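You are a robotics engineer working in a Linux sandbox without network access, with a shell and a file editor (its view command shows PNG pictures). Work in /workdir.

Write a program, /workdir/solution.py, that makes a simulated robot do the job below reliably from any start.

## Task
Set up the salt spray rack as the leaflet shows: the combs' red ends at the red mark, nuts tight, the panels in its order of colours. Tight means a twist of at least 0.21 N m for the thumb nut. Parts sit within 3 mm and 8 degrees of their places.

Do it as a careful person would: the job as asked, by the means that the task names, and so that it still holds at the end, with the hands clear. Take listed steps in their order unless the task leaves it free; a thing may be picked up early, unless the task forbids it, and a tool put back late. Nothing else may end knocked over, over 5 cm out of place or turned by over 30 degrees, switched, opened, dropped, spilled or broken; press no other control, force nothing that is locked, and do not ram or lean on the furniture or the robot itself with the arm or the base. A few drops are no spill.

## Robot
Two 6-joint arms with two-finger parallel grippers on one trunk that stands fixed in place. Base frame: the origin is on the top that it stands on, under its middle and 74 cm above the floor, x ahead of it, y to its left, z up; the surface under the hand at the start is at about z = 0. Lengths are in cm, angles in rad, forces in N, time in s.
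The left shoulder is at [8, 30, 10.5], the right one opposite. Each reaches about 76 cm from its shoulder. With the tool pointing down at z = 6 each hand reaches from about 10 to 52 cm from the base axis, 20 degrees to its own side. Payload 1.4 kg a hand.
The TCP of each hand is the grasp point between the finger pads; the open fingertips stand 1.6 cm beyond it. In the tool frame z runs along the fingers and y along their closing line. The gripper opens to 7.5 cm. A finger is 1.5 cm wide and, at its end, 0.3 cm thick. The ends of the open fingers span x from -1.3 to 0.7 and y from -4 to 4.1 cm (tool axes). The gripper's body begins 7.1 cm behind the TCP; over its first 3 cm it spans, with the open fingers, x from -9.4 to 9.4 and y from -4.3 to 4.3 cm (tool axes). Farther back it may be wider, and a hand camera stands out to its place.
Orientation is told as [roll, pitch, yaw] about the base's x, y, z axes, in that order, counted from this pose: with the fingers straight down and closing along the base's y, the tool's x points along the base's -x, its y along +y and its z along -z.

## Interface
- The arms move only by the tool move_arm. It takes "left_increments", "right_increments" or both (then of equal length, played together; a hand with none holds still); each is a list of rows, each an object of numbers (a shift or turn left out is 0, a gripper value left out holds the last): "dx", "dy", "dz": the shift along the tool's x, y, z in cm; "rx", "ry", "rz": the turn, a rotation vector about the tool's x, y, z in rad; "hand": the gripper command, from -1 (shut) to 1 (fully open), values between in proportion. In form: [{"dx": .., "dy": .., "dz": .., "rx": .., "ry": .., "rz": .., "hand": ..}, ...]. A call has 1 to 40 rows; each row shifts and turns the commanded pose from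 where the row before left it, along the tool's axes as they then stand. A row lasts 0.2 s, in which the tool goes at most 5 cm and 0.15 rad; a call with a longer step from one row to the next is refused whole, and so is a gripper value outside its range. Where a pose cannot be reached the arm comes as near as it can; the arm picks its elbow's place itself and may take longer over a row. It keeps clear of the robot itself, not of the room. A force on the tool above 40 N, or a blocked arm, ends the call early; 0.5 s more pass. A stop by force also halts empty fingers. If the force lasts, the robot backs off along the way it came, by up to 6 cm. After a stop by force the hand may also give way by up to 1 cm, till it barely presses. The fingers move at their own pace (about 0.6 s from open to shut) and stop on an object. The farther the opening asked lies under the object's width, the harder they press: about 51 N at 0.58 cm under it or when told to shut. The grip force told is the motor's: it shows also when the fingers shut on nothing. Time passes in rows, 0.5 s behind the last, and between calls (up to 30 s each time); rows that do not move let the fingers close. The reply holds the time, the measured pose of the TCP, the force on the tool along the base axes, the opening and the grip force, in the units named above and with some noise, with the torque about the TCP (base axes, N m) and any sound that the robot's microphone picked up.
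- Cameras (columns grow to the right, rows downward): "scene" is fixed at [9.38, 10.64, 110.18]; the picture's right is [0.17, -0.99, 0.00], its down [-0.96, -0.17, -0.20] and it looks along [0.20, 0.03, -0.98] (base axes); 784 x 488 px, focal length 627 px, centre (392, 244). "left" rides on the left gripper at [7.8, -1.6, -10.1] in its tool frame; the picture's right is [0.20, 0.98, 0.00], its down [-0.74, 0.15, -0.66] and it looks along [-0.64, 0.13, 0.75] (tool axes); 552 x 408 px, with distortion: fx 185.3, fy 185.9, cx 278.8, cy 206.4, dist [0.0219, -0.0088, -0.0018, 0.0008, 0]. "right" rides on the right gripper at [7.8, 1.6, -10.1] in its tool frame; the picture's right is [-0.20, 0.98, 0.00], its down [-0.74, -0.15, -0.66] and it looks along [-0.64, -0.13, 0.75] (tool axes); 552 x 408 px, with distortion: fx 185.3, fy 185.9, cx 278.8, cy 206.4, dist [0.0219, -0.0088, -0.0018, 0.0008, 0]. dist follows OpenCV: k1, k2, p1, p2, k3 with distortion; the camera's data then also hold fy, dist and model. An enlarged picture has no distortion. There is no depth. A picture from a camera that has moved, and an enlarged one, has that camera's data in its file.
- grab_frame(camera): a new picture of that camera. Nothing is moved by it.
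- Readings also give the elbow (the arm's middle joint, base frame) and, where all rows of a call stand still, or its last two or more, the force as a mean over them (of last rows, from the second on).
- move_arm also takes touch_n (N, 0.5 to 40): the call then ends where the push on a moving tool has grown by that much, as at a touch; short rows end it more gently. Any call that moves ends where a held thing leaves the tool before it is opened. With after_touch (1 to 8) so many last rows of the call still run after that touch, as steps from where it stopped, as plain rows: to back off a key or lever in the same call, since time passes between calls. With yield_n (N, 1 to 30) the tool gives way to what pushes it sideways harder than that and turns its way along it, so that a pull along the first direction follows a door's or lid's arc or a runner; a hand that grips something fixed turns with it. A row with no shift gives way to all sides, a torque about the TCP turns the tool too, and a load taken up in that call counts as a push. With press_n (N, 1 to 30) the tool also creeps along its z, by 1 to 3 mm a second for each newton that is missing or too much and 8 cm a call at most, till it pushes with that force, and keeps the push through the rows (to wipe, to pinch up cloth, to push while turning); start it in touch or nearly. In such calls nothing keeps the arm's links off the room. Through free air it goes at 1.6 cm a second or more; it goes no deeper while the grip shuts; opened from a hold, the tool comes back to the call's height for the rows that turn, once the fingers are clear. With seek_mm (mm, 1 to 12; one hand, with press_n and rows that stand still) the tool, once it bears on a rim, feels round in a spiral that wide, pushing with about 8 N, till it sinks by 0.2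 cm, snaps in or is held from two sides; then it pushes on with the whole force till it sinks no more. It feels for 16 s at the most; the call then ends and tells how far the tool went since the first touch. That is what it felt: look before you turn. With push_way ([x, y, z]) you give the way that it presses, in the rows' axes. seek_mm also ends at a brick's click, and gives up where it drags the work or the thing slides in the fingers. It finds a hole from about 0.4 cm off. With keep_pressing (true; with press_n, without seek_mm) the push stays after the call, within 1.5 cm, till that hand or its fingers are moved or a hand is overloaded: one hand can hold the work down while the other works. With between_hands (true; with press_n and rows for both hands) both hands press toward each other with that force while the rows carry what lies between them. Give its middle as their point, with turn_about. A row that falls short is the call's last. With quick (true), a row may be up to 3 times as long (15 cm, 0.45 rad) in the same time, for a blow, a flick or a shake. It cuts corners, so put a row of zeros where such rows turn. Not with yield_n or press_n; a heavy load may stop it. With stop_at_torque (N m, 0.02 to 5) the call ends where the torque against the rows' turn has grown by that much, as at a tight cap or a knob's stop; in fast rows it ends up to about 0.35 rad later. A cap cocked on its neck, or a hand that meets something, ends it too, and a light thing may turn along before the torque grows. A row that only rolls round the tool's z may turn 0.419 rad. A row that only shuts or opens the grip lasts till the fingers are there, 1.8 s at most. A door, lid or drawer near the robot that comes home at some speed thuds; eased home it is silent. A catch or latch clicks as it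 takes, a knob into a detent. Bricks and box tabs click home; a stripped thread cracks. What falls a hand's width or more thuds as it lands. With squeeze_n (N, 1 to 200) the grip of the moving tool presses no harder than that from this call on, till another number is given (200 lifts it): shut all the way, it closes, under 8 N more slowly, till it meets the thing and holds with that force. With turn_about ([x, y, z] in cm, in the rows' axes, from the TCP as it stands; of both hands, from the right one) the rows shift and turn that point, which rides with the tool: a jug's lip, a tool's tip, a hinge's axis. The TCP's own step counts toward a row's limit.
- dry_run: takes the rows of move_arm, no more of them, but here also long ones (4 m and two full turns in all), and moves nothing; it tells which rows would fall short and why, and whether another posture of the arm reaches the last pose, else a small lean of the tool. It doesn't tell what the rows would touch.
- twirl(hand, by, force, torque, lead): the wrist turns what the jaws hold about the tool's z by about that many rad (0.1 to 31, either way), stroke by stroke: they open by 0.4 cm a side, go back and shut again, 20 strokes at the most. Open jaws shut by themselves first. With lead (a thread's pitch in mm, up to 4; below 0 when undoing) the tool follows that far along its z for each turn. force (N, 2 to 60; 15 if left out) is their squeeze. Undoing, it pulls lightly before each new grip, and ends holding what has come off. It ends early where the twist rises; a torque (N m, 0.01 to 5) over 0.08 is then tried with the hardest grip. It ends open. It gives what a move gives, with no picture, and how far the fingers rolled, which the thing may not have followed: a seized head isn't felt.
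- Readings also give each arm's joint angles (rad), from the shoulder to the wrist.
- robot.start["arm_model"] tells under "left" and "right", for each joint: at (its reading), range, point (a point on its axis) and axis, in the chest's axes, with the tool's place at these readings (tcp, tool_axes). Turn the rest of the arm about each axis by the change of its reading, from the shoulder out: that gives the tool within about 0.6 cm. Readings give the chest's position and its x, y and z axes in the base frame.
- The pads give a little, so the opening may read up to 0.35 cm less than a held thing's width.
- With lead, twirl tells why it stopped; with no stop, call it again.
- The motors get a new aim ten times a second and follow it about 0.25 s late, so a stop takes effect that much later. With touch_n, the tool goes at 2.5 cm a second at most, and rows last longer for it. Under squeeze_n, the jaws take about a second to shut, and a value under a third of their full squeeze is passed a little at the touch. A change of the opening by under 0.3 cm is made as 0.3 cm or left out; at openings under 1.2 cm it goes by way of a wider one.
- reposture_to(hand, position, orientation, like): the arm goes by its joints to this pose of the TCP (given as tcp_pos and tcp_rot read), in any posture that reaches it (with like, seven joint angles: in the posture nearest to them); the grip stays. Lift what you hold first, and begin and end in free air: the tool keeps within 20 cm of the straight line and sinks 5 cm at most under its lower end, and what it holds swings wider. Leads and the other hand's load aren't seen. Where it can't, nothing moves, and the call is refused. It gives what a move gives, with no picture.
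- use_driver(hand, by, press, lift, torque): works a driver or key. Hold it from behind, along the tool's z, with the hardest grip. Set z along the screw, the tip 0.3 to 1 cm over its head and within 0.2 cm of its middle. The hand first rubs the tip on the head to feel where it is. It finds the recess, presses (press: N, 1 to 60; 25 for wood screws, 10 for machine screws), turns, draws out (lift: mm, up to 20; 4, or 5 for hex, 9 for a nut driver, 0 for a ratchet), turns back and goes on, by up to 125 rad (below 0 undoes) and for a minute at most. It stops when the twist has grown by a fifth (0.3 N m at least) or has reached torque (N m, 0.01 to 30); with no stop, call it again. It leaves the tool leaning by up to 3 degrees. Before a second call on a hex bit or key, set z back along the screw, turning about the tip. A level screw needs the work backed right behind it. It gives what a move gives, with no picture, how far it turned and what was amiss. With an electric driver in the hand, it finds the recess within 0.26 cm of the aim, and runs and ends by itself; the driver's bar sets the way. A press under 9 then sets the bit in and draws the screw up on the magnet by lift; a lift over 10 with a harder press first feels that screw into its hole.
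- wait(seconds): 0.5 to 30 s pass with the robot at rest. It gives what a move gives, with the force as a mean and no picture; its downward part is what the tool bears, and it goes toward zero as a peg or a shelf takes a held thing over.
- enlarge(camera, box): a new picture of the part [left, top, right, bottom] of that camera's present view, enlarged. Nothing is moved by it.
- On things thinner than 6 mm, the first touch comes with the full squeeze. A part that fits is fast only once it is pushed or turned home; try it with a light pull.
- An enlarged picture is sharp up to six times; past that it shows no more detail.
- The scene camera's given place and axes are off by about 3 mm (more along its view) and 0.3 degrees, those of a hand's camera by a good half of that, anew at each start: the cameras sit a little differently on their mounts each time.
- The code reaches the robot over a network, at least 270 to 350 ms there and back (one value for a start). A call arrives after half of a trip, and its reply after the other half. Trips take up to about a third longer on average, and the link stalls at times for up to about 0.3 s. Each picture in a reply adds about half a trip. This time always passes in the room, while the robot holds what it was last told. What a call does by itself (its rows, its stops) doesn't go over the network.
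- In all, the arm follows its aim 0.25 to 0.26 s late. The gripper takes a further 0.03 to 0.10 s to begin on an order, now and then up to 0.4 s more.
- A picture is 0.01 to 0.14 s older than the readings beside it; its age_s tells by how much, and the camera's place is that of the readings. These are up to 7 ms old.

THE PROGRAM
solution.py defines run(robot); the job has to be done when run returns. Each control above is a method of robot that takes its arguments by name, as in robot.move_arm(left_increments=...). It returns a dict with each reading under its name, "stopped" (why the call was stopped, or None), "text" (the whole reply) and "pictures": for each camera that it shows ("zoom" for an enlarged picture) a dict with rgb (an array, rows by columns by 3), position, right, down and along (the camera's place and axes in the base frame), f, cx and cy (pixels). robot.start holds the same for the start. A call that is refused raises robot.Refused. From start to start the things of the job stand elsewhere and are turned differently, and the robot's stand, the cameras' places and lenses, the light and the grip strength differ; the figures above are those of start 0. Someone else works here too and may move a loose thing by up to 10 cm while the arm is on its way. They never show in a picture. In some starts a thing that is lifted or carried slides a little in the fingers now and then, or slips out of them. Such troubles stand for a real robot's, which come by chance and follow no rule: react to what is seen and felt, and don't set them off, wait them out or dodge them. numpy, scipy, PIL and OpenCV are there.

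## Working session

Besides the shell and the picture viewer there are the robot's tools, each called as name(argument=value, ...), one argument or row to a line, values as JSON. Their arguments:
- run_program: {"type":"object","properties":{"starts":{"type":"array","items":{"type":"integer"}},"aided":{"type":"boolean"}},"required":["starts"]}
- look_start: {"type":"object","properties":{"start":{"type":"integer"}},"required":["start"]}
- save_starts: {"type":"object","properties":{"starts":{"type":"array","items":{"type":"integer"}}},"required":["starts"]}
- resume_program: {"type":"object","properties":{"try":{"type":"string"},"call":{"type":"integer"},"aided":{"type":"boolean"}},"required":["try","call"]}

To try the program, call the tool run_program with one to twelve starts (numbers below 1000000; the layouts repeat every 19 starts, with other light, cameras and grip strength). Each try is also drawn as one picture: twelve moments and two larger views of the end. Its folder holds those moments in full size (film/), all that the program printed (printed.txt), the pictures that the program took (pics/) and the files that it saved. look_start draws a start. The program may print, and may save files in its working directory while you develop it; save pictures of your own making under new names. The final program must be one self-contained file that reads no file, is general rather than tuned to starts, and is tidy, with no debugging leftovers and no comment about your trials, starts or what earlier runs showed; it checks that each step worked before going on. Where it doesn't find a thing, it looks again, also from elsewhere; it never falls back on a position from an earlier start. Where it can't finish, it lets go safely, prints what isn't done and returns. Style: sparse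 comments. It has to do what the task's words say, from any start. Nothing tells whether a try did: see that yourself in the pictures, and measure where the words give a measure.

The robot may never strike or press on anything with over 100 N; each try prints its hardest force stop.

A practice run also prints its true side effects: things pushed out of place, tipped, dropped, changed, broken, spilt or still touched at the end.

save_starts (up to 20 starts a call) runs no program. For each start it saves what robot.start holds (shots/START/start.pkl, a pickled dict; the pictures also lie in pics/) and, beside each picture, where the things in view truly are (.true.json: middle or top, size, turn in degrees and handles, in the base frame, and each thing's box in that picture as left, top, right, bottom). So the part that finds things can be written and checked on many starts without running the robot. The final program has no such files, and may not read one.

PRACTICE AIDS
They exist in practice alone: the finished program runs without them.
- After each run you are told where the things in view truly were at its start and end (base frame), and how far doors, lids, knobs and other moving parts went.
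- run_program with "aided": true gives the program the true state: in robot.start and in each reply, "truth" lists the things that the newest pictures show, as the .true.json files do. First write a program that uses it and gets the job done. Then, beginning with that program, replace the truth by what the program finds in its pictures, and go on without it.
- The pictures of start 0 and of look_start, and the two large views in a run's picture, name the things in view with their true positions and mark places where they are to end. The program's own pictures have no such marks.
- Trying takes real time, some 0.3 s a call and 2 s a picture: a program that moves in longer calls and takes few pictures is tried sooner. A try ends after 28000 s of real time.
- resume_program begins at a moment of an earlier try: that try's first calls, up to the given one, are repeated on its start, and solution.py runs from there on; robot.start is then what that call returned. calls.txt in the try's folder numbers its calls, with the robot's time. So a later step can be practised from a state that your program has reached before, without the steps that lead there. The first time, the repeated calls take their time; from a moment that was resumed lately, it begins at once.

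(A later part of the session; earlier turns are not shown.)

```bash
cd /workdir; wc -l src/*; cat src/p0_geom.py src/p1_arm.py src/p2_shapes.py
```

```text
    88 src/p0_geom.py
   216 src/p1_arm.py
   298 src/p2_shapes.py
   282 src/p3_vision.py
   331 src/p4_world.py
   148 src/p5_plan.py
   278 src/p6_grips.py
   487 src/p7_job.py
  2128 total
"""Sets up the salt spray rack as its leaflet shows. Lengths are in cm, angles in rad."""
import itertools
from collections import namedtuple

import cv2
import numpy as np
from numpy.linalg import inv, norm
from scipy.linalg import block_diag
from scipy.ndimage import gaussian_filter1d
from scipy.optimize import linear_sum_assignment
from scipy.sparse.csgraph import dijkstra
from scipy.spatial import ConvexHull
from scipy.spatial.transform import Rotation

DEG = np.pi / 180
UP = np.array([0.0, 0.0, 1.0])
RNG = np.random.default_rng(0)


class Trouble(Exception):
    """A step did not work and has to be tried anew."""


# ---------------------------------------------------------------- geometry

def turn(axis, angle):
    c, s = np.cos(angle), np.sin(angle)
    i, j = (axis + 1) % 3, (axis + 2) % 3
    T = np.tile(np.eye(4), np.shape(angle) + (1, 1))
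    T[..., i, i], T[..., i, j], T[..., j, i], T[..., j, j] = c, -s, s, c
    return T


def rx(angle):
    return turn(0, angle)


def ry(angle):
    return turn(1, angle)


def rz(angle):
    return turn(2, angle)


def shift(x=0.0, y=0.0, z=0.0):
    p = np.stack(np.broadcast_arrays(x, y, z), -1)
    T = np.tile(np.eye(4), p.shape[:-1] + (1, 1))
    T[..., :3, 3] = p
    return T


def apply(T, X):
    return X @ np.swapaxes(T[..., :3, :3], -1, -2) + T[..., None, :3, 3]


def twist(d):
    T = shift(*d[:3])
    T[:3, :3] = Rotation.from_rotvec(d[3:]).as_matrix()
    return T


def untwist(T):
    return np.r_[T[:3, 3], Rotation.from_matrix(T[:3, :3]).as_rotvec()]


def adjoint(T):
    R, A = T[:3, :3], np.zeros((6, 6))
    A[:3, :3] = A[3:, 3:] = R
    A[:3, 3:] = np.cross(T[:3, 3], R.T).T
    return A


def blend(A, B, t):
    return A @ twist(t * untwist(inv(A) @ B))


def spread(shifts, turns):
    return np.diag(np.r_[np.ones(3) * shifts, np.ones(3) * turns * DEG] ** 2)


def unit(v):
    return v / np.maximum(norm(v, axis=-1, keepdims=True), 1e-9)


def ramp(x, low, high):
    return np.clip((x - low) / (high - low), 0, 1)


# ---------------------------------------------------------------- arms

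DOWN = ry(np.pi)
LINKS = [(2, 0, 0), (0, 0, 26.4), (24.5, 0, 6), (0, 0, -7.4), (0, 0, 0)]
AXES = [2, 1, 1, 1, 0, 2]
FLANGE = shift(-4.4, 0, -16.63) @ DOWN
LOW = np.array([-2.4, -1.45, -1.4, -3.0, -1.4, -1.98])
HIGH = np.array([2.4, 1.98, 1.41, -0.09, 1.4, 1.98])
FRICTION = np.array([0.55, 1.1, 0.9, 0.95, 0.75, 0.8]) * DEG
OPEN = 7.5
REST = np.array([0, -0.5, 0.15, -0.14, 0, 0])


class Arm:
    def __init__(self, robot, name):
        self.robot, self.name = robot, name
        self.side = 1 if name == "left" else -1
        self.root = np.array([6.0, 30.0 * self.side, 10.5])
        self.held = self.family = None
        self.travel, self.errors = np.zeros(6), np.zeros(24)
        self.q = None
        self.read(robot.start)
        self.command = self.q.copy()
        self.lag_fit = np.zeros((6, 4))
        self.lag_fit[:, 1] = FRICTION
        self.lag_cov = np.tile(np.diag([0.15, 0.3, 0.5, 0.4]) ** 2 * DEG ** 2, (6, 1, 1))
        self.boost = np.zeros((2, 6))

    def frames(self, q):
        F = [shift(*self.root) @ rz(q[..., 0])]
        for j, link in enumerate(LINKS, 1):
            F.append(F[-1] @ shift(*link) @ turn(AXES[j], q[..., j]))
        return np.stack(F + [F[-1] @ FLANGE], -3)

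    def tool(self, q):
        return self.frames(q)[..., 6, :, :]

    def jacobian(self, q):
        """Twist of the tool, in its own axes, for each joint."""
        F = inv(self.tool(q)) @ self.frames(q)[:6]
        axes = F[np.arange(6), :3, AXES]
        return np.vstack([np.cross(F[:, :3, 3], axes).T, axes.T])

    def solve(self, T):
        W = T @ inv(FLANGE)
        w = W[..., :3, 3] - self.root
        swing = np.arctan2(w[..., 1], w[..., 0])
        M = rz(-swing) @ W
        pitch = np.arctan2(M[..., 0, 2], M[..., 2, 2])
        pitch = np.where(pitch > 2.2, pitch - 2 * np.pi, pitch)
        lean, roll = -np.arcsin(np.clip(M[..., 1, 2], -1, 1)), np.arctan2(M[..., 1, 0], M[..., 1, 1])
        r, z = np.hypot(w[..., 0], w[..., 1]) - 2 + 7.4 * np.sin(pitch), w[..., 2] + 7.4 * np.cos(pitch)
        upper, fore = 26.4, np.hypot(24.5, 6)
        bend = np.arccos(np.clip((r * r + z * z - upper ** 2 - fore ** 2) / (2 * upper * fore), -1, 1))
        shoulder = np.arctan2(r, z) - np.arctan2(fore * np.sin(bend), upper + fore * np.cos(bend))
        elbow = bend - np.arctan2(24.5, 6)
        q = np.stack([swing, shoulder, elbow, pitch - shoulder - elbow, lean, roll], -1)
        return q, np.minimum(bend - 0.45, (np.hypot(w[..., 0], w[..., 1]) - 6) / 20)

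    @staticmethod
    def loads(q):
        """Rough gravity moment on each joint, 1 being a large one."""
        level, pitch = q[..., 1] + q[..., 2], q[..., 1:4].sum(-1)
        wrist = -0.8 * np.sin(pitch)
        elbow = 0.82 * np.cos(level) + 0.2 * np.sin(level) + 0.5 * wrist
        side = -0.35 * np.sin(q[..., 4]) * np.cos(pitch)
        return np.stack([0 * side, 0.88 * np.sin(q[..., 1]) + 0.6 * elbow, elbow, wrist, side, 0 * side], -1)

    def true_angles(self, q):
        offset, sag, play, _ = self.errors.reshape(4, 6)
        return q + offset + play + sag * self.loads(q)

    def mounting(self):
        return shift(*self.root) @ twist(self.errors[18:]) @ shift(*-self.root)

    def true_frames(self, q):
        return self.mounting() @ self.frames(self.true_angles(q))

    def true_tool(self, q=None):
        return self.true_frames(self.q if q is None else q)[..., 6, :, :]

    def reach(self, T):
        """Readings at which the tool truly has these poses, and how far inside the limits they lie."""
        true, room = self.solve(inv(self.mounting()) @ T)
        q = 2 * true - self.true_angles(true)
        q += true - self.true_angles(q)
        return q, np.minimum(room, np.minimum(q - LOW, HIGH - q).min(-1))

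    def read(self, reply):
        n, s = self.name, self.side
        a = reply[n + "_joint angles"]
        q = np.array([-s * a[0], a[1], a[3] - np.pi / 2, a[4] - np.pi / 2, s * (a[5] - np.pi / 2), s * a[6]])
        roll, pitch, yaw = reply[n + "_tcp_rot"]
        T = shift(*reply[n + "_tcp_pos"]) @ rz(yaw) @ ry(pitch) @ rx(roll) @ DOWN
        self.note(q, T)
        self.width = reply[n + "_width"]
        self.force, self.torque = np.array(reply[n + "_force"]), np.array(reply[n + "_ft_torque"])

    def note(self, q, T):
        weight = np.array([80.0] * 3 + [1100.0] * 3)
        J = self.jacobian(q) * weight[:, None]
        q = q + np.linalg.solve(J.T @ J + 1e6 * np.eye(6), J.T @ (untwist(inv(self.tool(q)) @ T) * weight))
        if self.q is not None:
            self.travel += np.abs(q - self.q)
        self.q = q

    def lag_terms(self, q, way):
        load = self.loads(q)
        return np.stack([np.ones(6), way * np.ones(6), load, np.abs(load) * way], 1)

    def lag(self, q, way):
        """How far the command must lead each joint to move it that way (0: to leave it at rest)."""
        return (self.lag_terms(q, way) * self.lag_fit).sum(1)

    def learn_lag(self, way, moved):
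        terms = self.lag_terms(self.q, way)
        for j in np.flatnonzero(moved):
            P = self.lag_cov[j] + np.diag([0.03, 0.03, 0, 0]) ** 2 * DEG ** 2
            gain = P @ terms[j] / (terms[j] @ P @ terms[j] + (0.18 * DEG) ** 2)
            miss = self.command[j] - self.q[j] - terms[j] @ self.lag_fit[j]
            self.lag_fit[j] += gain * np.clip(miss, -DEG, DEG)
            self.lag_cov[j] = P - np.outer(gain, terms[j] @ P)

    def play(self, commands, opening=None, **options):
        """Sends joint commands as rows; raises Trouble if the robot stops them."""
        limit = (13.0, 0.4) if options.get("quick") else (4.5, 0.14)
        steps, last = [], self.command
        for goal in np.clip(commands, LOW - 0.04, HIGH + 0.04):
            for n in itertools.count(1):
                Q = np.linspace(last, goal, n + 1)
                T = self.tool(Q)
                D = np.array([untwist(d) for d in inv(T[:-1]) @ T[1:]])
                if norm(D[:, :3], axis=1).max() < limit[0] and norm(D[:, 3:], axis=1).max() < limit[1]:
                    break
            steps += zip(Q[1:], D)
            last = goal
        for i in range(0, len(steps), 40):
            rows = [dict(zip(("dx", "dy", "dz", "rx", "ry", "rz"), map(float, d))) for _, d in steps[i:i + 40]]
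            if opening is not None:
                rows[0]["hand"] = float(np.clip(2 * opening / OPEN - 1, -1, 1))
            reply = self.robot.move_arm(**{self.name + "_increments": rows}, **options)
            self.read(reply)
            self.command = steps[i:i + 40][-1][0]
            if reply["stopped"]:
                self.command = self.q.copy()
                raise Trouble(f"the {self.name} arm was stopped: {reply['stopped']}")

    def open(self, opening):
        self.play([self.command], min(opening, OPEN))

    def shut(self, squeeze):
        self.play([self.command], 0, squeeze_n=squeeze)

    def resync(self):
        """Makes the commanded pose known again by naming the present one."""
        q = np.clip(self.q + self.lag(self.q, 0), LOW - 0.04, HIGH + 0.04)
        T = self.tool(q)
        angles = Rotation.from_matrix((T @ DOWN)[:3, :3]).as_euler("xyz")
        self.read(self.robot.reposture_to(hand=self.name, position=T[:3, 3].tolist(), orientation=angles.tolist()))
        self.command = q

    def follow(self, path, learn=True, **options):
        """Runs along joint waypoints, leading each joint by its friction and easing into the end."""
        path = list(np.vstack([self.q, path]))
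        while np.abs(path[-1] - path[-2]).max() > 0.7 * DEG:
            path.insert(-1, 0.35 * path[-2] + 0.65 * path[-1])
        way, run, commands = np.zeros(6), np.zeros(6), []
        for before, after in zip(path, path[1:]):
            step = after - before
            run = np.where(step * run < 0, step, run + step)
            new = np.clip(run / (0.25 * DEG), -1, 1)
            if np.abs(new - way).max() > 0.8:
                commands.append(before + self.lag(before, new))
            way = new
            commands.append(after + self.lag(after, way))
        self.play(commands, **options)
        if learn:
            self.learn_lag(way, np.abs(run) > 1.2 * DEG)

    def relax(self):
        self.play([self.q + self.lag(self.q, 0)])

    def lowering(self, q, points, depth):
        """A turn of the shoulder alone that lowers some points of the tool; one joint cannot stray sideways."""
        levers = apply(inv(self.frames(q)[0]) @ self.tool(q), points)[:, 0] - LINKS[0][0]
        return np.eye(6)[1] * depth / max(levers.min(), 0.6 * levers.mean())

    def nudge(self, change):
        """Moves joints by fractions of a degree with short pulses."""
        q, way = self.q, np.sign(change) * (np.abs(change) > 0.03 * DEG)
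        slot = ((way > 0).astype(int), np.arange(6))
        pulse = q + self.lag(q, way) + way * (self.boost[slot] + 1.4 * np.abs(change))
        self.play([pulse, pulse, q + change + self.lag(q, 0)])
        short = np.abs(way) * (change - (self.q - q)) * way
        self.boost[slot] = np.clip(self.boost[slot] + 0.9 * np.clip(short, -0.4 * DEG, 0.3 * DEG), -0.6 * DEG, 0.9 * DEG)

    def settle(self, goal, frame, tolerance, tries=8):
        """Brings a frame that rides on the tool within tolerance of where the goal angles put it."""
        target = self.tool(goal) @ frame
        for attempt in range(tries + 1):
            error = untwist(inv(self.tool(self.q) @ frame) @ target) / tolerance
            if np.abs(error).max() < 1 or attempt == tries:
                return np.abs(error).max()
            J = adjoint(inv(frame)) @ self.jacobian(self.q) / tolerance[:, None]
            for joints in ([3, 4, 5], [0, 3, 4, 5], [0, 1, 3, 4, 5], [0, 2, 3, 4, 5], [0, 1, 2, 3, 4, 5]):
                change = np.zeros(6)
                A = J[:, joints]
                change[joints] = np.linalg.solve(A.T @ A + np.eye(len(joints)) * (0.3 / DEG) ** 2, A.T @ error)
                if np.abs(error - J @ change).max() < 0.65:
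                    break
            if np.abs(change).max() > 1.0 * DEG:
                self.follow([self.q + change])
            else:
                self.nudge(change)


# ---------------------------------------------------------------- shapes

PLAIN, SOLID, WHITE, DARK, RED, BLUE, YELLOW, ORANGE, PAINT = range(9)
PLATE = 1.4
GROOVES = (-1.5, -5.9)
STUD_X, STUD_Y, STUD_TOP = 13.8, -3.7, 4.9
RING_X, RING_Y = 7.5, 5.1
LEAN = 20 * DEG
SLOTS = -10.0 + 3.5 * np.arange(6)
BLOCK_SLOTS = -10.0 + 4.0 * np.arange(6)
PAGE = shift(z=0.3) @ rx(60 * DEG)


def box(x0, x1, y0, y1, z0, z1):
    return np.array(list(itertools.product((x0, x1), (y0, y1), (z0, z1))), float)


def rectangle(x0, x1, y0, y1, z):
    return np.array([(x0, y0, z), (x1, y0, z), (x1, y1, z), (x0, y1, z)], float)


def circle(r, z, centre=(0, 0), n=32):
    t = np.arange(n) * 2 * np.pi / n
    r = r * (1 + 3.3 / n ** 2)
    return np.c_[centre[0] + r * np.cos(t), centre[1] + r * np.sin(t), np.full(n, z)]


def lathe(profile, centre=(0, 0), n=32):
    return np.vstack([circle(r, z, centre, n) for r, z in profile])


def grid(xs, ys, zs):
    return np.array(list(itertools.product(xs, ys, zs)), float)


class Shape:
    """Convex solids for contact and occlusion, edges for fitting, coloured spots for finding."""

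    def __init__(self, name, count=1):
        self.name, self.count = name, count
        self.solids, self.corners = [], []
        self.edges, self.spots, self.balls = np.zeros((0, 17)), np.zeros((0, 5)), np.zeros((0, 4))
        self.round, self.lift, self.patches = False, 0.015, []
        self.rests = [np.eye(4)]
        self.twins = [np.eye(4)]

    @property
    def feet(self):
        corners = np.vstack(self.corners)
        return corners[corners[:, 2] < corners[:, 2].min() + 0.01]

    def edge(self, a, b, n1, n2, crease, colour, inward):
        self.edges = np.vstack([self.edges, np.r_[a, b, n1, n2, crease, colour, inward]])

    def solid(self, V, colour=None, crease=0.9, above=-9.0):
        hull = ConvexHull(V)
        self.solids.append(np.unique(hull.equations.round(4), axis=0))
        self.corners.append(V[hull.vertices])
        for f, neighbours in enumerate(hull.neighbors if colour is not None else []):
            for k, g in enumerate(neighbours):
                n1, n2 = hull.equations[[f, g], :3]
                a, b = V[np.delete(hull.simplices[f], k)]
                if g > f and n1 @ n2 < 0.9999 and max(a[2], b[2]) > above:
                    self.edge(a, b, n1, n2, n1 @ n2 < crease, colour, -n1 - n2)

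    def outline(self, P, colour=PLAIN, normal=UP):
        for a, b in zip(P, np.roll(P, -1, 0)):
            self.edge(a, b, normal, np.zeros(3), 1, colour, P.mean(0) - (a + b) / 2)

    def spot(self, P, colour, weight):
        self.spots = np.vstack([self.spots, np.c_[P, np.full(len(P), colour), np.full(len(P), weight / len(P))]])

    def ball(self, P, radius):
        self.balls = np.vstack([self.balls, np.c_[P, np.full(len(P), radius)]])


def make_base():
    s = Shape("base")
    s.solid(np.vstack([box(-16.2, 16.2, -8.5, 8.5, 0.22, PLATE - 0.22), box(-15.98, 15.98, -8.28, 8.28, 0, PLATE)]),
            SOLID, crease=-1)
    s.outline(rectangle(-15.3, -11.7, 1.5, 3.1, PLATE), RED)
    for y in GROOVES:
        s.outline(rectangle(-15.14, 15.14, y - 0.74, y + 0.74, PLATE + 0.5))
        s.solid(box(-15.35, 15.35, y - 0.955, y + 0.955, PLATE, PLATE + 0.5), PLAIN)
    for k in (-1, 1):
        for r in (2.28, 2.63):
            s.outline(circle(r, PLATE + 0.53, (k * RING_X, RING_Y)))
        s.solid(lathe([(2.6, PLATE), (2.6, PLATE + 0.5)], (k * RING_X, RING_Y), 12))
        s.solid(lathe([(0.39, PLATE), (0.39, STUD_TOP - 0.12), (0.29, STUD_TOP)], (k * STUD_X, STUD_Y), 16), WHITE,
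                crease=-1, above=PLATE + 0.1)
    s.anchor, s.colour, s.pitch = np.array([-13.5, 2.3, PLATE]), RED, 4 * DEG
    s.spot(grid(np.linspace(-15, 15, 8), np.linspace(-7.5, 7.5, 4), [PLATE]), SOLID, 0.7)
    s.spot(grid((-14.5, -13.5, -12.5), [2.3], [PLATE]), RED, 0.3)
    s.spot(np.vstack([grid(np.linspace(-15, 15, 6), (-10, 10), [0.5]), grid((-17.7, 17.7), (-6, 0, 6), [0.5])]),
           SOLID, -0.6)
    return s


def make_comb():
    s = Shape("comb", 2)
    profile = [(-15, 0), (-15, 1), (-11.6, 1), (-11.6, 3.2)]
    for x in SLOTS:
        mouth, throat = x + 2.4 * np.tan(LEAN), x + 2.0 * np.tan(LEAN)
        profile += [(mouth - 0.35, 3.2), (throat - 0.15, 2.8), (x - 0.15, 0.8), (x + 0.15, 0.8), (throat + 0.15, 2.8),
                    (mouth + 0.35, 3.2)]
    P = np.array([(x, 0, z) for x, z in profile + [(11.6, 3.2), (11.6, 1), (15, 1), (15, 0)]], float)
    across = np.array([0, 0.6, 0])
    normals = np.cross(unit(np.roll(P, -1, 0) - P), [0, 1, 0])
    for a, b, n, before in zip(P, np.roll(P, -1, 0), normals, np.roll(normals, 1, 0)):
        in_slot = max(abs(a[0]), abs(b[0])) < 11 and min(a[2], b[2]) < 3
        colour = RED if max(a[0], b[0]) < -9.4 and min(a[2], b[2]) > 0.9 else WHITE if min(a[2], b[2]) > 0.9 else PLAIN
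        for k in (-1, 1):
            s.edge(a + k * across, b + k * across, n, k * unit(across), 1, PLAIN if in_slot else colour, -n - k * across)
        if abs(a[0]) > 11 or a[2] > 3:
            s.edge(a - across, a + across, n, before, 1, PLAIN, -n - before)
    s.solid(box(-15, 15, -0.6, 0.6, 0, 1))
    s.solid(box(-11.6, 11.6, -0.6, 0.6, 0, 3.2))
    s.anchor, s.colour, s.pitch = np.array([-10.6, 0, 2.6]), RED, 1.5 * DEG
    s.spot(np.array([(-14, 0, 0.9), (-12.7, 0, 0.9), (-10.6, 0, 2.2), (-10.6, 0, 3.1)]), RED, 0.35)
    s.spot(np.vstack([grid(SLOTS + 2.6, [0], [3.2]), [(13.5, 0, 1)]]), WHITE, 0.35)
    s.spot(grid(np.linspace(-8, 14, 8), [0], [0.9]), SOLID, 0.3)
    s.spot(grid(np.linspace(-12, 12, 7), (-3.5, 3.5), [1.6]), WHITE, -0.4)
    s.spot(np.array([(-17, 0, 1), (-11, -3.5, 1.6), (-11, 3.5, 1.6), (-6, 0, 2)]), RED, -0.3)
    s.ball(grid(np.linspace(-14.5, 14.5, 30), [0], [0.55]), 0.6)
    s.ball(grid(np.linspace(-11, 11, 23), [0], [2.6]), 0.7)
    s.rests += [shift(z=0.6) @ rx(k * np.pi / 2) for k in (-1, 1)]
    return s


def make_bar():
    s = Shape("bar", 2)
    s.solid(box(-1, 1, -3.6, 3.6, -0.5, 0.5), BLUE)
    for k in (-1, 1):
        s.outline(circle(0.467, 0.5 * k, n=16), normal=k * UP)
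    s.anchor, s.colour, s.pitch = np.zeros(3), BLUE, 10 * DEG
    s.spot(grid((-0.6, 0.6), (-3.1, -1.2, 1.2, 3.1), [0.2]), BLUE, 1)
    s.spot(np.vstack([grid((-2.2, 2.2), (-3, -1, 1, 3), [0]), grid([0], (-4.8, 4.8), [0])]), BLUE, -0.8)
    s.ball(grid((-0.5, 0.5), np.linspace(-3.1, 3.1, 8), [0]), 0.55)
    s.rests = [shift(z=0.5), shift(z=1.0) @ ry(np.pi / 2)]
    s.twins = [np.eye(4), rx(np.pi), ry(np.pi), rz(np.pi)]
    return s


def make_nut():
    s = Shape("nut", 2)
    s.solid(lathe([(1.4, 0.6), (1.4, 1.6)]), YELLOW)
    s.solid(lathe([(0.9, 0), (0.9, 0.6)]), YELLOW)
    s.outline(circle(0.43, 1.6, n=16))
    s.outline(circle(0.43, 0, n=16), normal=-UP)
    s.anchor, s.colour, s.pitch, s.round = np.array([0, 0, 1.1]), YELLOW, 20 * DEG, True
    s.spot(lathe([(1.0, 0.9), (1.0, 1.4)], n=6), YELLOW, 1)
    s.spot(circle(2.8, 1.0, n=8), YELLOW, -0.9)
    s.ball(circle(0.85, 1.1, n=8), 0.6)
    s.ball(circle(0.5, 0.4, n=5), 0.42)
    s.rests += [shift(z=1.6) @ rx(np.pi), shift(z=1.4) @ rx(np.pi / 2)]
    return s


def make_cylinder():
    s = Shape("cylinder", 2)
    s.solid(lathe([(2.2, 0), (2.2, 0.6), (2.1, 0.7)]), BLUE, crease=-1)
    s.solid(lathe([(1.45, 0.7), (1.45, 10)]), SOLID, above=1)
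    s.outline(circle(1.28, 10))
    s.anchor, s.colour, s.pitch, s.round = np.array([0, 0, 0.4]), BLUE, 10 * DEG, True
    s.spot(circle(1.8, 0.4, n=10), BLUE, 0.8)
    s.spot(grid([0], [0], np.linspace(3, 9.5, 5)), SOLID, 0.3)
    s.spot(circle(3.6, 0.4, n=10), BLUE, -0.7)
    s.ball(circle(1.75, 0.42, n=14), 0.5)
    s.ball(grid([0], [0], np.linspace(1.6, 8.8, 7)), 1.6)
    s.rests += [shift(z=2.195) @ rx(np.pi / 2 + np.arctan(0.75 / 9.4))]
    return s


def make_funnel():
    s = Shape("funnel", 2)
    s.solid(lathe([(0.43, 3.0), (2.9, 7.0), (2.9, 7.8)]), ORANGE, crease=-1, above=3.1)
    s.solid(lathe([(0.35, 0), (0.43, 3.0)], n=16), ORANGE, crease=-1)
    s.anchor, s.colour, s.pitch, s.round = np.array([0, 0, 6.3]), ORANGE, 10 * DEG, True
    s.spot(lathe([(2.5, 7.4), (1.5, 5.3)], n=8), ORANGE, 0.75)
    s.spot(grid([0], [0], (0.5, 1.5, 2.5, 3.5)), ORANGE, 0.25)
    s.spot(np.vstack([lathe([(4.2, 7.6), (3.4, 3.0)], n=8)]), ORANGE, -0.6)
    s.ball(circle(2.35, 7.3, n=14), 0.65)
    s.ball(np.array([(0, 0, 5.9)]), 1.9)
    s.ball(np.array([(0, 0, 4.3)]), 1.1)
    s.ball(grid([0], [0], np.linspace(0.4, 3, 5)), 0.45)
    s.rests += [shift(z=0.33) @ rx(np.pi / 2 - np.arctan(2.55 / 7)), shift(z=7.8) @ rx(np.pi)]
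    s.lift = 0.4
    return s


def make_panel():
    s = Shape("panel", 6)
    s.solid(box(-0.1, 0.1, -3.5, 3.5, 0, 10), SOLID)
    s.anchor, s.colour, s.pitch = np.array([0, 0, 5.0]), SOLID, 8 * DEG
    s.spot(grid([0], (-3, -1, 1, 3), np.linspace(0.5, 9.5, 5)), SOLID, 1)
    s.spot(np.vstack([grid([0], (-4.3, 4.3), (1, 4, 6, 9)), grid([0], (-2, 2), (-0.8, 10.8))]), SOLID, -0.8)
    s.ball(grid([0], np.linspace(-3.25, 3.25, 8), np.linspace(0.25, 9.75, 11)), 0.3)
    s.rests = [shift(z=0.1) @ ry(np.pi / 2)]
    s.twins = [np.eye(4), rz(np.pi)]
    s.patches = [grid([0], np.linspace(-3, 3, 9), np.linspace(3.5, 9.4, 9))]
    return s


def make_block(filled=()):
    s = Shape("block")
    s.solid(box(-11.5, 11.5, -2.5, 2.5, 0, 0.6), SOLID, above=0.1)
    for x in BLOCK_SLOTS:
        s.solid(box(x - 0.93, x + 0.93, -2.5, 2.5, 0, 2.6), PLAIN, above=1)
    s.anchor, s.colour, s.pitch = np.array([-10, 0, 2.0]), SOLID, 4 * DEG
    s.spot(grid(np.linspace(-11, 11, 8), (-1.8, 1.8), [0.8]), SOLID, 0.4 if filled else 1)
    s.spot(np.vstack([grid(BLOCK_SLOTS, (-5, 5), [0.5]), grid((-13.5, 13.5), (-2, 2), [0.5])]), SOLID, -0.3 if filled else -0.8)
    for x in filled:
        s.solid(box(x - 0.1, x + 0.1, -3.5, 3.5, 0.6, 10.6), SOLID)
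        s.spot(grid([x], (-2.7, 0, 2.7), (6, 9.7)), PAINT, 0.5 / len(filled))
        s.spot(grid([x], (-2.7, 0, 2.7), (6, 9.7)), SOLID, 0.4 / len(filled))
        s.spot(grid([x], (-5, 5), [10]), SOLID, -0.25 / len(filled))
    if len(filled) == len(BLOCK_SLOTS):
        s.anchor, s.colour = np.array([-10, 0, 8.0]), PAINT
    return s


def make_stand():
    s = Shape("stand")
    s.solid(box(-7, 7, -2.5, 2.5, 0, 0.8), SOLID)
    for x in (-4.5, 4.5):
        s.solid(lathe([(1.2, 0.8), (1.2, 4.8)], (x, 0), 20), PLAIN, above=1)
        s.outline(circle(0.92, 4.8, (x, 0), 20), DARK)
    s.anchor, s.colour, s.pitch = np.array([0, 0, 0.8]), SOLID, 8 * DEG
    s.spot(grid(np.linspace(-6.4, 6.4, 6), (-1.9, 1.9), [0.6]), SOLID, 0.75)
    s.spot(grid((-4.5, 4.5), [0], [4.8]), DARK, 0.25)
    s.spot(np.vstack([grid((-6, -2, 2, 6), (-3.9, 3.9), [0.4]), grid((-8.4, 8.4), (-1.5, 1.5), [0.4])]), SOLID, -0.8)
    return s


def make_leaflet():
    s = Shape("leaflet")
    facing = PAGE[:3, 2]
    s.solid(np.vstack([apply(PAGE, box(-21, 21, 0, 29.7, -0.3, -0.05)), rectangle(-21, 21, 0.3, 15, 0)]))
    s.outline(apply(PAGE, rectangle(-21, 21, 0, 29.7, 0)), WHITE, facing)
    s.outline(apply(PAGE, rectangle(3.5, 16.5, 1.07, 7.82, 0)), DARK, facing)
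    for u in (7.0, 13.0):
        s.outline(apply(PAGE, circle(1.13, 0, (u, 6.47), 16)), ORANGE, facing)
    s.anchor, s.colour, s.pitch = apply(PAGE, np.array([[7.0, 6.47, 0]]))[0], ORANGE, 3 * DEG
    s.spot(apply(PAGE, grid((7, 13), [6.47], [0])), ORANGE, 0.4)
    s.spot(apply(PAGE, grid((4.3, 10, 15.7), (5, 7.2), [0])), DARK, 0.3)
    s.spot(apply(PAGE, grid((-17, -2, 1.7, 18.5), (2, 7), [0])), WHITE, 0.3)
    s.spot(apply(PAGE, grid((-23, 23), (2, 8), [0])), WHITE, -0.2)
    s.patches = [apply(PAGE, grid(u + np.linspace(-0.25, 0.35, 4), np.linspace(1.8, 4.15, 9), [0]))
                 for u in 6.7 + 1.41 * np.arange(6)]
    return s


def make_finger():
    """One finger, its pad in the plane y = 0; rows hold z, back x, front x and thickness."""
    s = Shape("finger")
    rows = [(1.65, -0.8, 0.7, 0.3), (0.7, -1.5, 0.75, 0.5), (-0.3, -2.3, 0.8, 0.75), (-1.5, -3.4, 0.9, 1.1),
            (-2.8, -4.5, 1.0, 1.6), (-4.3, -6.5, 1.1, 2.0), (-5.6, -10, 1.2, 2.4)]
    s.solid(np.vstack([box(x0, x1, 0, t, z, z) for z, x0, x1, t in rows]))
    for z, x0, x1, t in rows:
        r = t / 2
        xs = np.linspace(x0 + r, x1 - r, int((x1 - x0) / max(0.55, 1.5 * r)) + 1)
        s.ball(grid(xs, [r], [min(z, 1.65 - r)]), r)
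    return s


def make_palm():
    s = Shape("palm")
    s.solid(box(-9.6, 1.2, -4.4, 4.4, -8.8, -5.8))
    s.solid(lathe([(3.0, -8.8), (3.0, -19)], (-4.4, 0), 12))
    return s


BASE, COMB, BAR, NUT, CYLINDER, FUNNEL = make_base(), make_comb(), make_bar(), make_nut(), make_cylinder(), make_funnel()
PANEL, BLOCK, STAND, LEAFLET, FINGER, PALM = make_panel(), make_block(), make_stand(), make_leaflet(), make_finger(), make_palm()
MIRROR = np.diag([1.0, -1, 1, 1])
SEATS = {COMB: shift(0, GROOVES, PLATE), BAR: shift([-STUD_X, STUD_X], STUD_Y, PLATE + 1.5),
         NUT: shift([-STUD_X, STUD_X], STUD_Y, STUD_TOP - 0.8), PANEL: shift(SLOTS, STUD_Y, PLATE + 0.8) @ ry(LEAN),
         CYLINDER: shift([-RING_X, RING_X], RING_Y, PLATE), FUNNEL: shift([-RING_X, RING_X], RING_Y, PLATE + 5.62)}


def line_of_balls(link, a, b, n, radius):
    return np.c_[np.linspace(a, b, n), np.full(n, radius), np.full(n, link)]


def arm_balls(side, opening):
    """Rows of x, y, z, radius and the number of the frame that carries the ball."""
    finger = np.c_[FINGER.balls + [0, opening / 2, 0, 0], np.full(len(FINGER.balls), 6)]
    palm = [line_of_balls(6, (-8.2, y, -7.4), (-0.2, y, -7.4), 4, 1.9) for y in (-3, 0, 3)]
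    return np.vstack([finger, finger * [1, -1, 1, 1, 1], *palm,
                      line_of_balls(6, (-4.4, 0, -10.5), (-4.4, 0, -17), 3, 3.8),
                      line_of_balls(6, (0, -0.5 * side, -11.8), (6, -1.4 * side, -11.8), 3, 1.4),
                      line_of_balls(6, (8.8, -1.7 * side, -11), (8.8, -1.7 * side, -11), 1, 2.5),
                      line_of_balls(4, (0, 0, 0), (0, 0, 7.4), 3, 4.8),
                      line_of_balls(2, (0, 0, 0), (3, 0, 6), 2, 5.0),
                      line_of_balls(2, (7, 0, 6), (21, 0, 6), 4, 4.3),
                      line_of_balls(1, (0, 0, 6), (0, 0, 22), 5, 4.8)])
```

```bash
cd /workdir; cat src/p3_vision.py
```

```text
# ---------------------------------------------------------------- pictures

TABLE_TINT = np.array([-0.26, -0.01])


class Lens:
    def __init__(self, data):
        self.size = np.array(np.shape(data["rgb"])[1::-1])
        self.focal = np.array([data["f"], data.get("fy", data["f"])])
        self.centre = np.array([data["cx"], data["cy"]])
        self.distortion = data.get("dist")
        left, _, right = np.linalg.svd(np.c_[data["right"], data["down"], data["along"]])
        self.given = shift(*data["position"])
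        self.given[:3, :3] = left @ right

    def pixels(self, X):
        p = X[..., :2] / np.maximum(X[..., 2:], 0.5)
        if self.distortion is not None:
            k1, k2, p1, p2, _ = self.distortion
            x, y = p[..., 0], p[..., 1]
            r2 = np.minimum(x * x + y * y, 5)
            g = 1 + k1 * r2 + k2 * r2 * r2
            p = np.stack([x * g + 2 * p1 * x * y + p2 * (r2 + 2 * x * x),
                          y * g + p1 * (r2 + 2 * y * y) + 2 * p2 * x * y], -1)
        return p * self.focal + self.centre

    def shows(self, U, border=3):
        return ((U > border) & (U < self.size - border)).all(-1)

    def may_show(self, X):
        U = self.pixels(X[X[:, 2] > 1])
        return len(U) > 0 and (U.max(0) > 0).all() and (U.min(0) < self.size).all()


class Picture(Lens):
    def __init__(self, data, eye):
        super().__init__(data)
        self.eye, self.rgb = eye, np.asarray(data["rgb"])
        L = np.log(cv2.GaussianBlur(self.rgb.astype(np.float32), (0, 0), 0.6) + 20)
        self.shades = np.dstack([L.mean(2), 1.3 * (L[..., 0] - L[..., 1]), L[..., 2] - L[..., 1]])
        self.sort_colours()

    def sort_colours(self):
        """Maps of how well each pixel fits each colour, with the table as white balance."""
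        L = np.log(cv2.GaussianBlur(self.rgb.astype(np.float32), (0, 0), 0.8) + 10)
        u, v, light = L[..., 0] - L[..., 1], L[..., 2] - L[..., 1], L[..., 1]
        table = (u < -0.14) & (u > -0.45) & (v - u > 0.13) & (np.abs(v) < 0.15) & (light > 4.2)
        if table.mean() > 0.06:
            self.eye.cast = np.array([np.median(u[table]), np.median(v[table])]) - TABLE_TINT
        level = np.median(light[table]) if table.mean() > 0.02 else np.percentile(light, 60) + 0.25
        u, v, light = u - self.eye.cast[0], v - self.eye.cast[1], light - level
        self.tints = np.dstack([u, v, light])
        table = ramp(u, -0.09, -0.19) * ramp(np.abs(v), 0.25, 0.12) * ramp(light, -1.3, -0.8)
        red = ramp(u, 0.15, 0.4) * ramp(v + 0.4 * u, -0.1, 0.08)
        blue = ramp(v, 0.16, 0.33) * ramp(u, 0.1, -0.1)
        yellow = ramp(v, -0.25, -0.5) * ramp(u, -0.27, -0.12) * ramp(u + 0.3 * v, 0.14, 0.02)
        orange = ramp(v + 0.4 * u, 0, -0.2) * ramp(u + 0.3 * v, 0.1, 0.25)
        green = ramp(u, -0.15, -0.3) * ramp(v, -0.15, -0.28)
        white = ramp(np.hypot(u + 0.03, v + 0.03), 0.24, 0.15) * ramp(light, -0.3, -0.05)
        paint = np.maximum.reduce([red, blue, yellow, green])
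        self.maps = np.stack([0 * u, 1 - table, white, ramp(light, -0.55, -0.95), red, blue, yellow, orange, paint])
        self.maps = self.maps.astype(np.float32)

    def sample(self, maps, colour, U):
        I = np.clip(U, 0, self.size - 1).astype(int)
        return maps[colour, I[..., 1], I[..., 0]]

    def tint(self, X, cover):
        """The colour at some points and a 1, both weighted by the pixels that show them."""
        X = X[(X[:, 2] > 2) & self.shows(self.pixels(X))]
        I = self.pixels(X[~cover.hides(X)]).astype(int)
        pixels = len(np.unique(I // 2, axis=0))
        return np.r_[np.median(self.tints[I[:, 1], I[:, 0]], 0), 1] * pixels if pixels > 4 else np.zeros(4)

    def steps(self, U, N, reach):
        """Strength of a change of colour along each normal, at every half pixel."""
        s = np.arange(-reach - 1, reach + 1.01, 0.5)
        along, total = np.c_[N[:, 1], -N[:, 0]], 0
        for k in (-1.2, 0, 1.2):
            Q = (U[:, None] + s[:, None] * N[:, None] + k * along[:, None] - 0.5).astype(np.float32)
            total = total + cv2.remap(self.shades, Q[..., 0], Q[..., 1], cv2.INTER_LINEAR,
                                      borderMode=cv2.BORDER_REPLICATE) / 3
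        return norm(total[:, 3:-1] - total[:, 1:-3], axis=2)


def pierced(X, eye, solids, margin):
    """Which of the points cannot be seen from the eye."""
    hit = np.zeros(len(X), bool)
    for S in solids:
        a, b = X @ S[:, :3].T + S[:, 3] - margin, (eye - X) @ S[:, :3].T
        t = -a / np.where(np.abs(b) < 1e-9, 1e-9, b)
        enter, leave = np.where(b < -1e-9, t, 0).max(1), np.where(b >= -1e-9, t, 1).min(1)
        hit |= np.maximum(enter, 0) < np.minimum(leave, 1)
    return hit


def near_rays(X, centres, radii):
    t = np.clip(X @ centres.T / (X * X).sum(1)[:, None], 0, 1)
    return norm(t[..., None] * X[:, None] - centres, axis=2) < radii


class Cover:
    """What may hide a point from a camera: shapes and balls, in the camera's frame."""

    def __init__(self, shapes, balls):
        self.shapes, self.balls = shapes, balls
        bounds = [np.vstack(shape.corners) for shape, _, _ in shapes]
        self.centres = np.array([apply(M, (V.max(0) + V.min(0))[None] / 2)[0] for V, (_, M, _) in zip(bounds, shapes)])
        self.radii = np.array([norm(np.ptp(V, axis=0)) / 2 + 1 for V in bounds])

    def hides(self, X):
        hit = near_rays(X, self.balls[:, :3], self.balls[:, 3]).any(1)
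        if self.shapes:
            for close, (shape, M, margin) in zip(near_rays(X, self.centres, self.radii).T, self.shapes):
                close = close & ~hit
                if close.any():
                    back = inv(M)
                    hit[close] = pierced(apply(back, X[close]), back[:3, 3], shape.solids, margin)
        return hit


class Contour:
    """Points on the visible edges of a shape with the pose M in a picture's camera frame."""

    def __init__(self, picture, shape, M, cover):
        eye, E = inv(M)[:3, 3], shape.edges
        front1, front2 = (((eye - E[:, :3]) * E[:, k:k + 3]).sum(1) > 0 for k in (6, 9))
        keep = np.where(E[:, 12] > 0, front1 | front2, front1 != front2)
        E, colour = E[keep], np.where(front1 & front2, PLAIN, E[:, 13])[keep].astype(int)
        a, d = E[:, :3], E[:, 3:6] - E[:, :3]
        sight = a + d / 2 - eye
        count = norm(np.cross(d, sight), axis=1) / np.maximum((sight ** 2).sum(1), 25) * picture.focal[0]
        count /= np.clip(count.sum() / 150, 1.2, 3)
        ends = np.r_[0, np.cumsum(np.minimum(count, 400))]
        u = np.arange(0.5, ends[-1])
        i = np.searchsorted(ends, u) - 1
        X = a[i] + d[i] * ((u - ends[i]) / (ends[i + 1] - ends[i]))[:, None]
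        Y = apply(M, X)
        ok = (Y[:, 2] > 2) & picture.shows(picture.pixels(Y), 4)
        ok[ok] = ~pierced(X[ok], eye, shape.solids, -0.03)
        self.whole = ok.sum()
        ok[ok] = ~cover.hides(Y[ok])
        ok[np.flatnonzero(ok)[RNG.permutation(ok.sum())[900:]]] = False
        self.X, self.Y, i = X[ok], Y[ok], i[ok]
        self.U, self.colour, self.edge = picture.pixels(self.Y), colour[i], np.flatnonzero(keep)[i]
        T = unit(picture.pixels(apply(M, self.X + 0.01 * unit(d[i]))) - self.U)
        N = np.c_[-T[:, 1], T[:, 0]]
        inward = picture.pixels(apply(M, self.X + 0.01 * E[i, 14:17])) - self.U
        self.N = N * np.where((inward * N).sum(1) < 0, -1, 1)[:, None]


def pixel_jacobian(picture, M, X):
    U = picture.pixels(apply(M, X))
    return np.stack([(picture.pixels(apply(M @ twist(1e-4 * e), X)) - U) * 1e4 for e in np.eye(6)], 2)


def align(picture, U, N, colour, J, C):
    """The twist, within the spread C, that best puts outlines around their colours."""
    used = np.flatnonzero(colour > 0)
    if len(used) < 8:
        return np.zeros(6)
    used = RNG.permutation(used)[:250]
    U, N, colour, root = U[used], N[used], colour[used], np.linalg.cholesky(C)
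    J = (J[used] @ root).astype(np.float32)
    weight = 1 / np.sqrt(np.bincount(colour)[colour])
    weight /= weight.sum()
    width = np.median(np.sqrt((J ** 2).sum((1, 2)) / 2))
    Z = np.vstack([np.zeros(6), RNG.normal(size=(1200, 6)) * 1.2])
    maps, scale = picture.maps.copy(), 1.0
    while True:
        blur = max(1.2, 0.4 * width * scale)
        for c in np.unique(colour):
            maps[c] = cv2.blur(cv2.blur(picture.maps[c], (int(1.2 * blur) * 2 + 1,) * 2), (int(blur) * 2 + 1,) * 2)
        Q = U + (Z.astype(np.float32) @ J.reshape(-1, 6).T).reshape(len(Z), -1, 2)
        contrast = picture.sample(maps, colour, Q + blur * N) - picture.sample(maps, colour, Q - blur * N)
        best = Z[np.argsort(0.002 * (Z * Z).sum(1) - contrast @ weight)[:16]]
        if width * scale < 1.0:
            return root @ best[0]
        scale *= 0.65
        Z = np.vstack([best, np.repeat(best, 24, 0) + RNG.normal(size=(384, 6)) * scale * 0.65])


def nearest_steps(strength, expected, window):
    s = (np.arange(strength.shape[1]) - strength.shape[1] // 2) * 0.5
    peak = np.zeros(strength.shape, bool)
    peak[:, 1:-1] = (strength[:, 1:-1] >= strength[:, :-2]) & (strength[:, 1:-1] > strength[:, 2:])
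    score = peak * strength / (strength + 0.05) * np.exp(-0.5 * ((s - expected[:, None]) / window) ** 2)
    j, rows = np.clip(score.argmax(1), 1, len(s) - 2), np.arange(len(strength))
    a, b, c = strength[rows, j - 1], strength[rows, j], strength[rows, j + 1]
    offset = s[j] + 0.25 * np.clip((a - c) / np.minimum(a - 2 * b + c, -1e-6), -1, 1)
    return offset, np.where(score[rows, j] > 0.02, (b / (b + 0.04)) ** 2, 0)


class Fit:
    """A shape's pose in a picture, sought within the spread C around M; quality is the share of edges met."""

    def __init__(self, picture, shape, M, C, cover):
        self.M, self.quality, self.contrast, self.points = M, 0.0, 0.0, 0
        total, prior = np.zeros(7), block_diag(inv(C), 0)
        blur = np.diag([0] * 6 + [1 / 0.3 ** 2])  # blur moves all edges in or out alike
        for window in (0, 2.5, 1.5, 1.0):
            c = Contour(picture, shape, self.M, cover)
            if len(c.X) < 15:
                return
            J = pixel_jacobian(picture, self.M, c.X)
            if shape.round:
                J[..., 5] = 0
            if window == 0:
                d = align(picture, c.U, c.N, c.colour, J, C)
            else:
                J = np.c_[(J * c.N[..., None]).sum(1), np.ones(len(J))]
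                strength = picture.steps(c.U, c.N, 7)
                noise = 0.35 ** 2 + (0.015 * picture.focal[0] / np.median(c.Y[:, 2])) ** 2
                d = np.r_[self.best_start(strength, J[:, :6], C, total[:6]), 0] if window == 2.5 else np.zeros(7)
                for _ in range(4):
                    offset, weight = nearest_steps(strength, J @ d, window)
                    weight = weight / (1 + ((offset - J @ d) / (0.5 * window)) ** 2)
                    W = J.T * weight * min(1, 40 / max(weight.sum(), 1)) / noise
                    d = np.linalg.solve(W @ J + prior + blur, W @ offset - prior @ total)
            total[:6] += d[:6]
            self.M = self.M @ twist(d[:6])
        self.contour, self.points = c, len(c.X)
        miss = offset - J @ d
        self.met = (np.abs(miss) < 1) & (weight > 0.1)
        self.quality = self.met.mean()
        coloured = c.colour > 0
        if coloured.sum() > 5:
            inside, outside = (picture.sample(picture.maps, c.colour, c.U + k * c.N) for k in (2, -2))
            self.contrast = (inside - outside)[coloured].mean()
        noise = inv(W @ J + 0.01 * prior + blur)
        self.noise = noise[:6, :6]
        self.shifted = untwist(inv(M) @ self.M) + (noise @ (W @ miss - 0.01 * prior @ total - blur @ d))[:6]

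    @staticmethod
    def best_start(strength, J, C, total):
        """Tries many small twists, so that the fit does not settle on a neighbouring line."""
        root = np.linalg.cholesky(inv(inv(C) + J.T @ J / (len(J) * 1.5)))
        used = RNG.permutation(len(J))[:300]
        gain = np.sqrt(strength[used] / (strength[used] + 0.1))
        D, rows = np.vstack([np.zeros(6), RNG.normal(size=(900, 6)) @ root.T]), np.arange(len(used))
        for scale in (0.6, 0.35, 0.2, 0.1):
            smooth = gaussian_filter1d(gain, 3 * scale, axis=1)
            j = np.clip(np.rint(D @ J[used].T * 2).astype(int) + gain.shape[1] // 2, 0, gain.shape[1] - 1)
            cost = 0.003 * (((D + total) @ inv(C)) * (D + total)).sum(1) - smooth[rows, j].mean(1)
            best = D[np.argsort(cost)[:12]]
            D = np.vstack([best, np.repeat(best, 25, 0) + RNG.normal(size=(300, 6)) @ root.T * scale])
        return best[0]


def candidates(picture, camera, shape, rest, cover, allowed):
    """Likely poses of a shape that rests on the table, best first."""
    anchor = apply(rest, shape.anchor[None])[0]
    rows, cols = np.nonzero(picture.maps[shape.colour, ::2, ::2] > 0.5)
    rays = np.c_[(np.c_[cols, rows] * 2 + 0.5 - picture.centre) / picture.focal, np.ones(len(rows))]
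    fall = rays @ camera[2, :3]
    rays = (rays * ((anchor[2] - camera[2, 3]) / np.minimum(fall, -1e-6))[:, None])[fall < -0.1]
    seeds = apply(camera, rays)
    keep = allowed(seeds)
    cell = 0.5 if shape.colour in (RED, ORANGE, YELLOW, BLUE) else 1.0
    _, first = np.unique(np.rint(seeds[keep, :2] / cell), axis=0, return_index=True)
    seeds, rays = seeds[keep][first], rays[keep][first]
    seeds = RNG.permutation(seeds[~cover.hides(rays)])[:700] if len(seeds) else seeds
    if not len(seeds):
        return []
    upright = shape.round and abs(rest[2, 2]) > 0.99
    yaws = np.zeros(1) if upright else np.arange(0, 2 * np.pi, shape.pitch)
    turned = rz(yaws) @ shift(-anchor[0], -anchor[1]) @ rest
    spots = apply(turned, shape.spots[:, :3]) @ camera[:3, :3]
    origins = apply(inv(camera), seeds * [1, 1, 0])
    colour, weight = shape.spots[:, 3].astype(int), shape.spots[:, 4]
    score = np.zeros((len(seeds), len(yaws)))
    for i, origin in enumerate(origins):
        U = picture.pixels(spots + origin)
        score[i] = np.where(picture.shows(U, 0), picture.sample(picture.maps, colour, U), 0.3) @ weight
    found = []
    while len(found) < 5 and score.max() > 0.4:
        i, j = np.unravel_index(score.argmax(), score.shape)
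        found.append((score[i, j], shift(*seeds[i, :2]) @ turned[j]))
        score[np.ix_(norm(seeds - seeds[i], axis=1) < 2.5, np.cos(yaws - yaws[j]) > 0.9)] = 0
    return found
```

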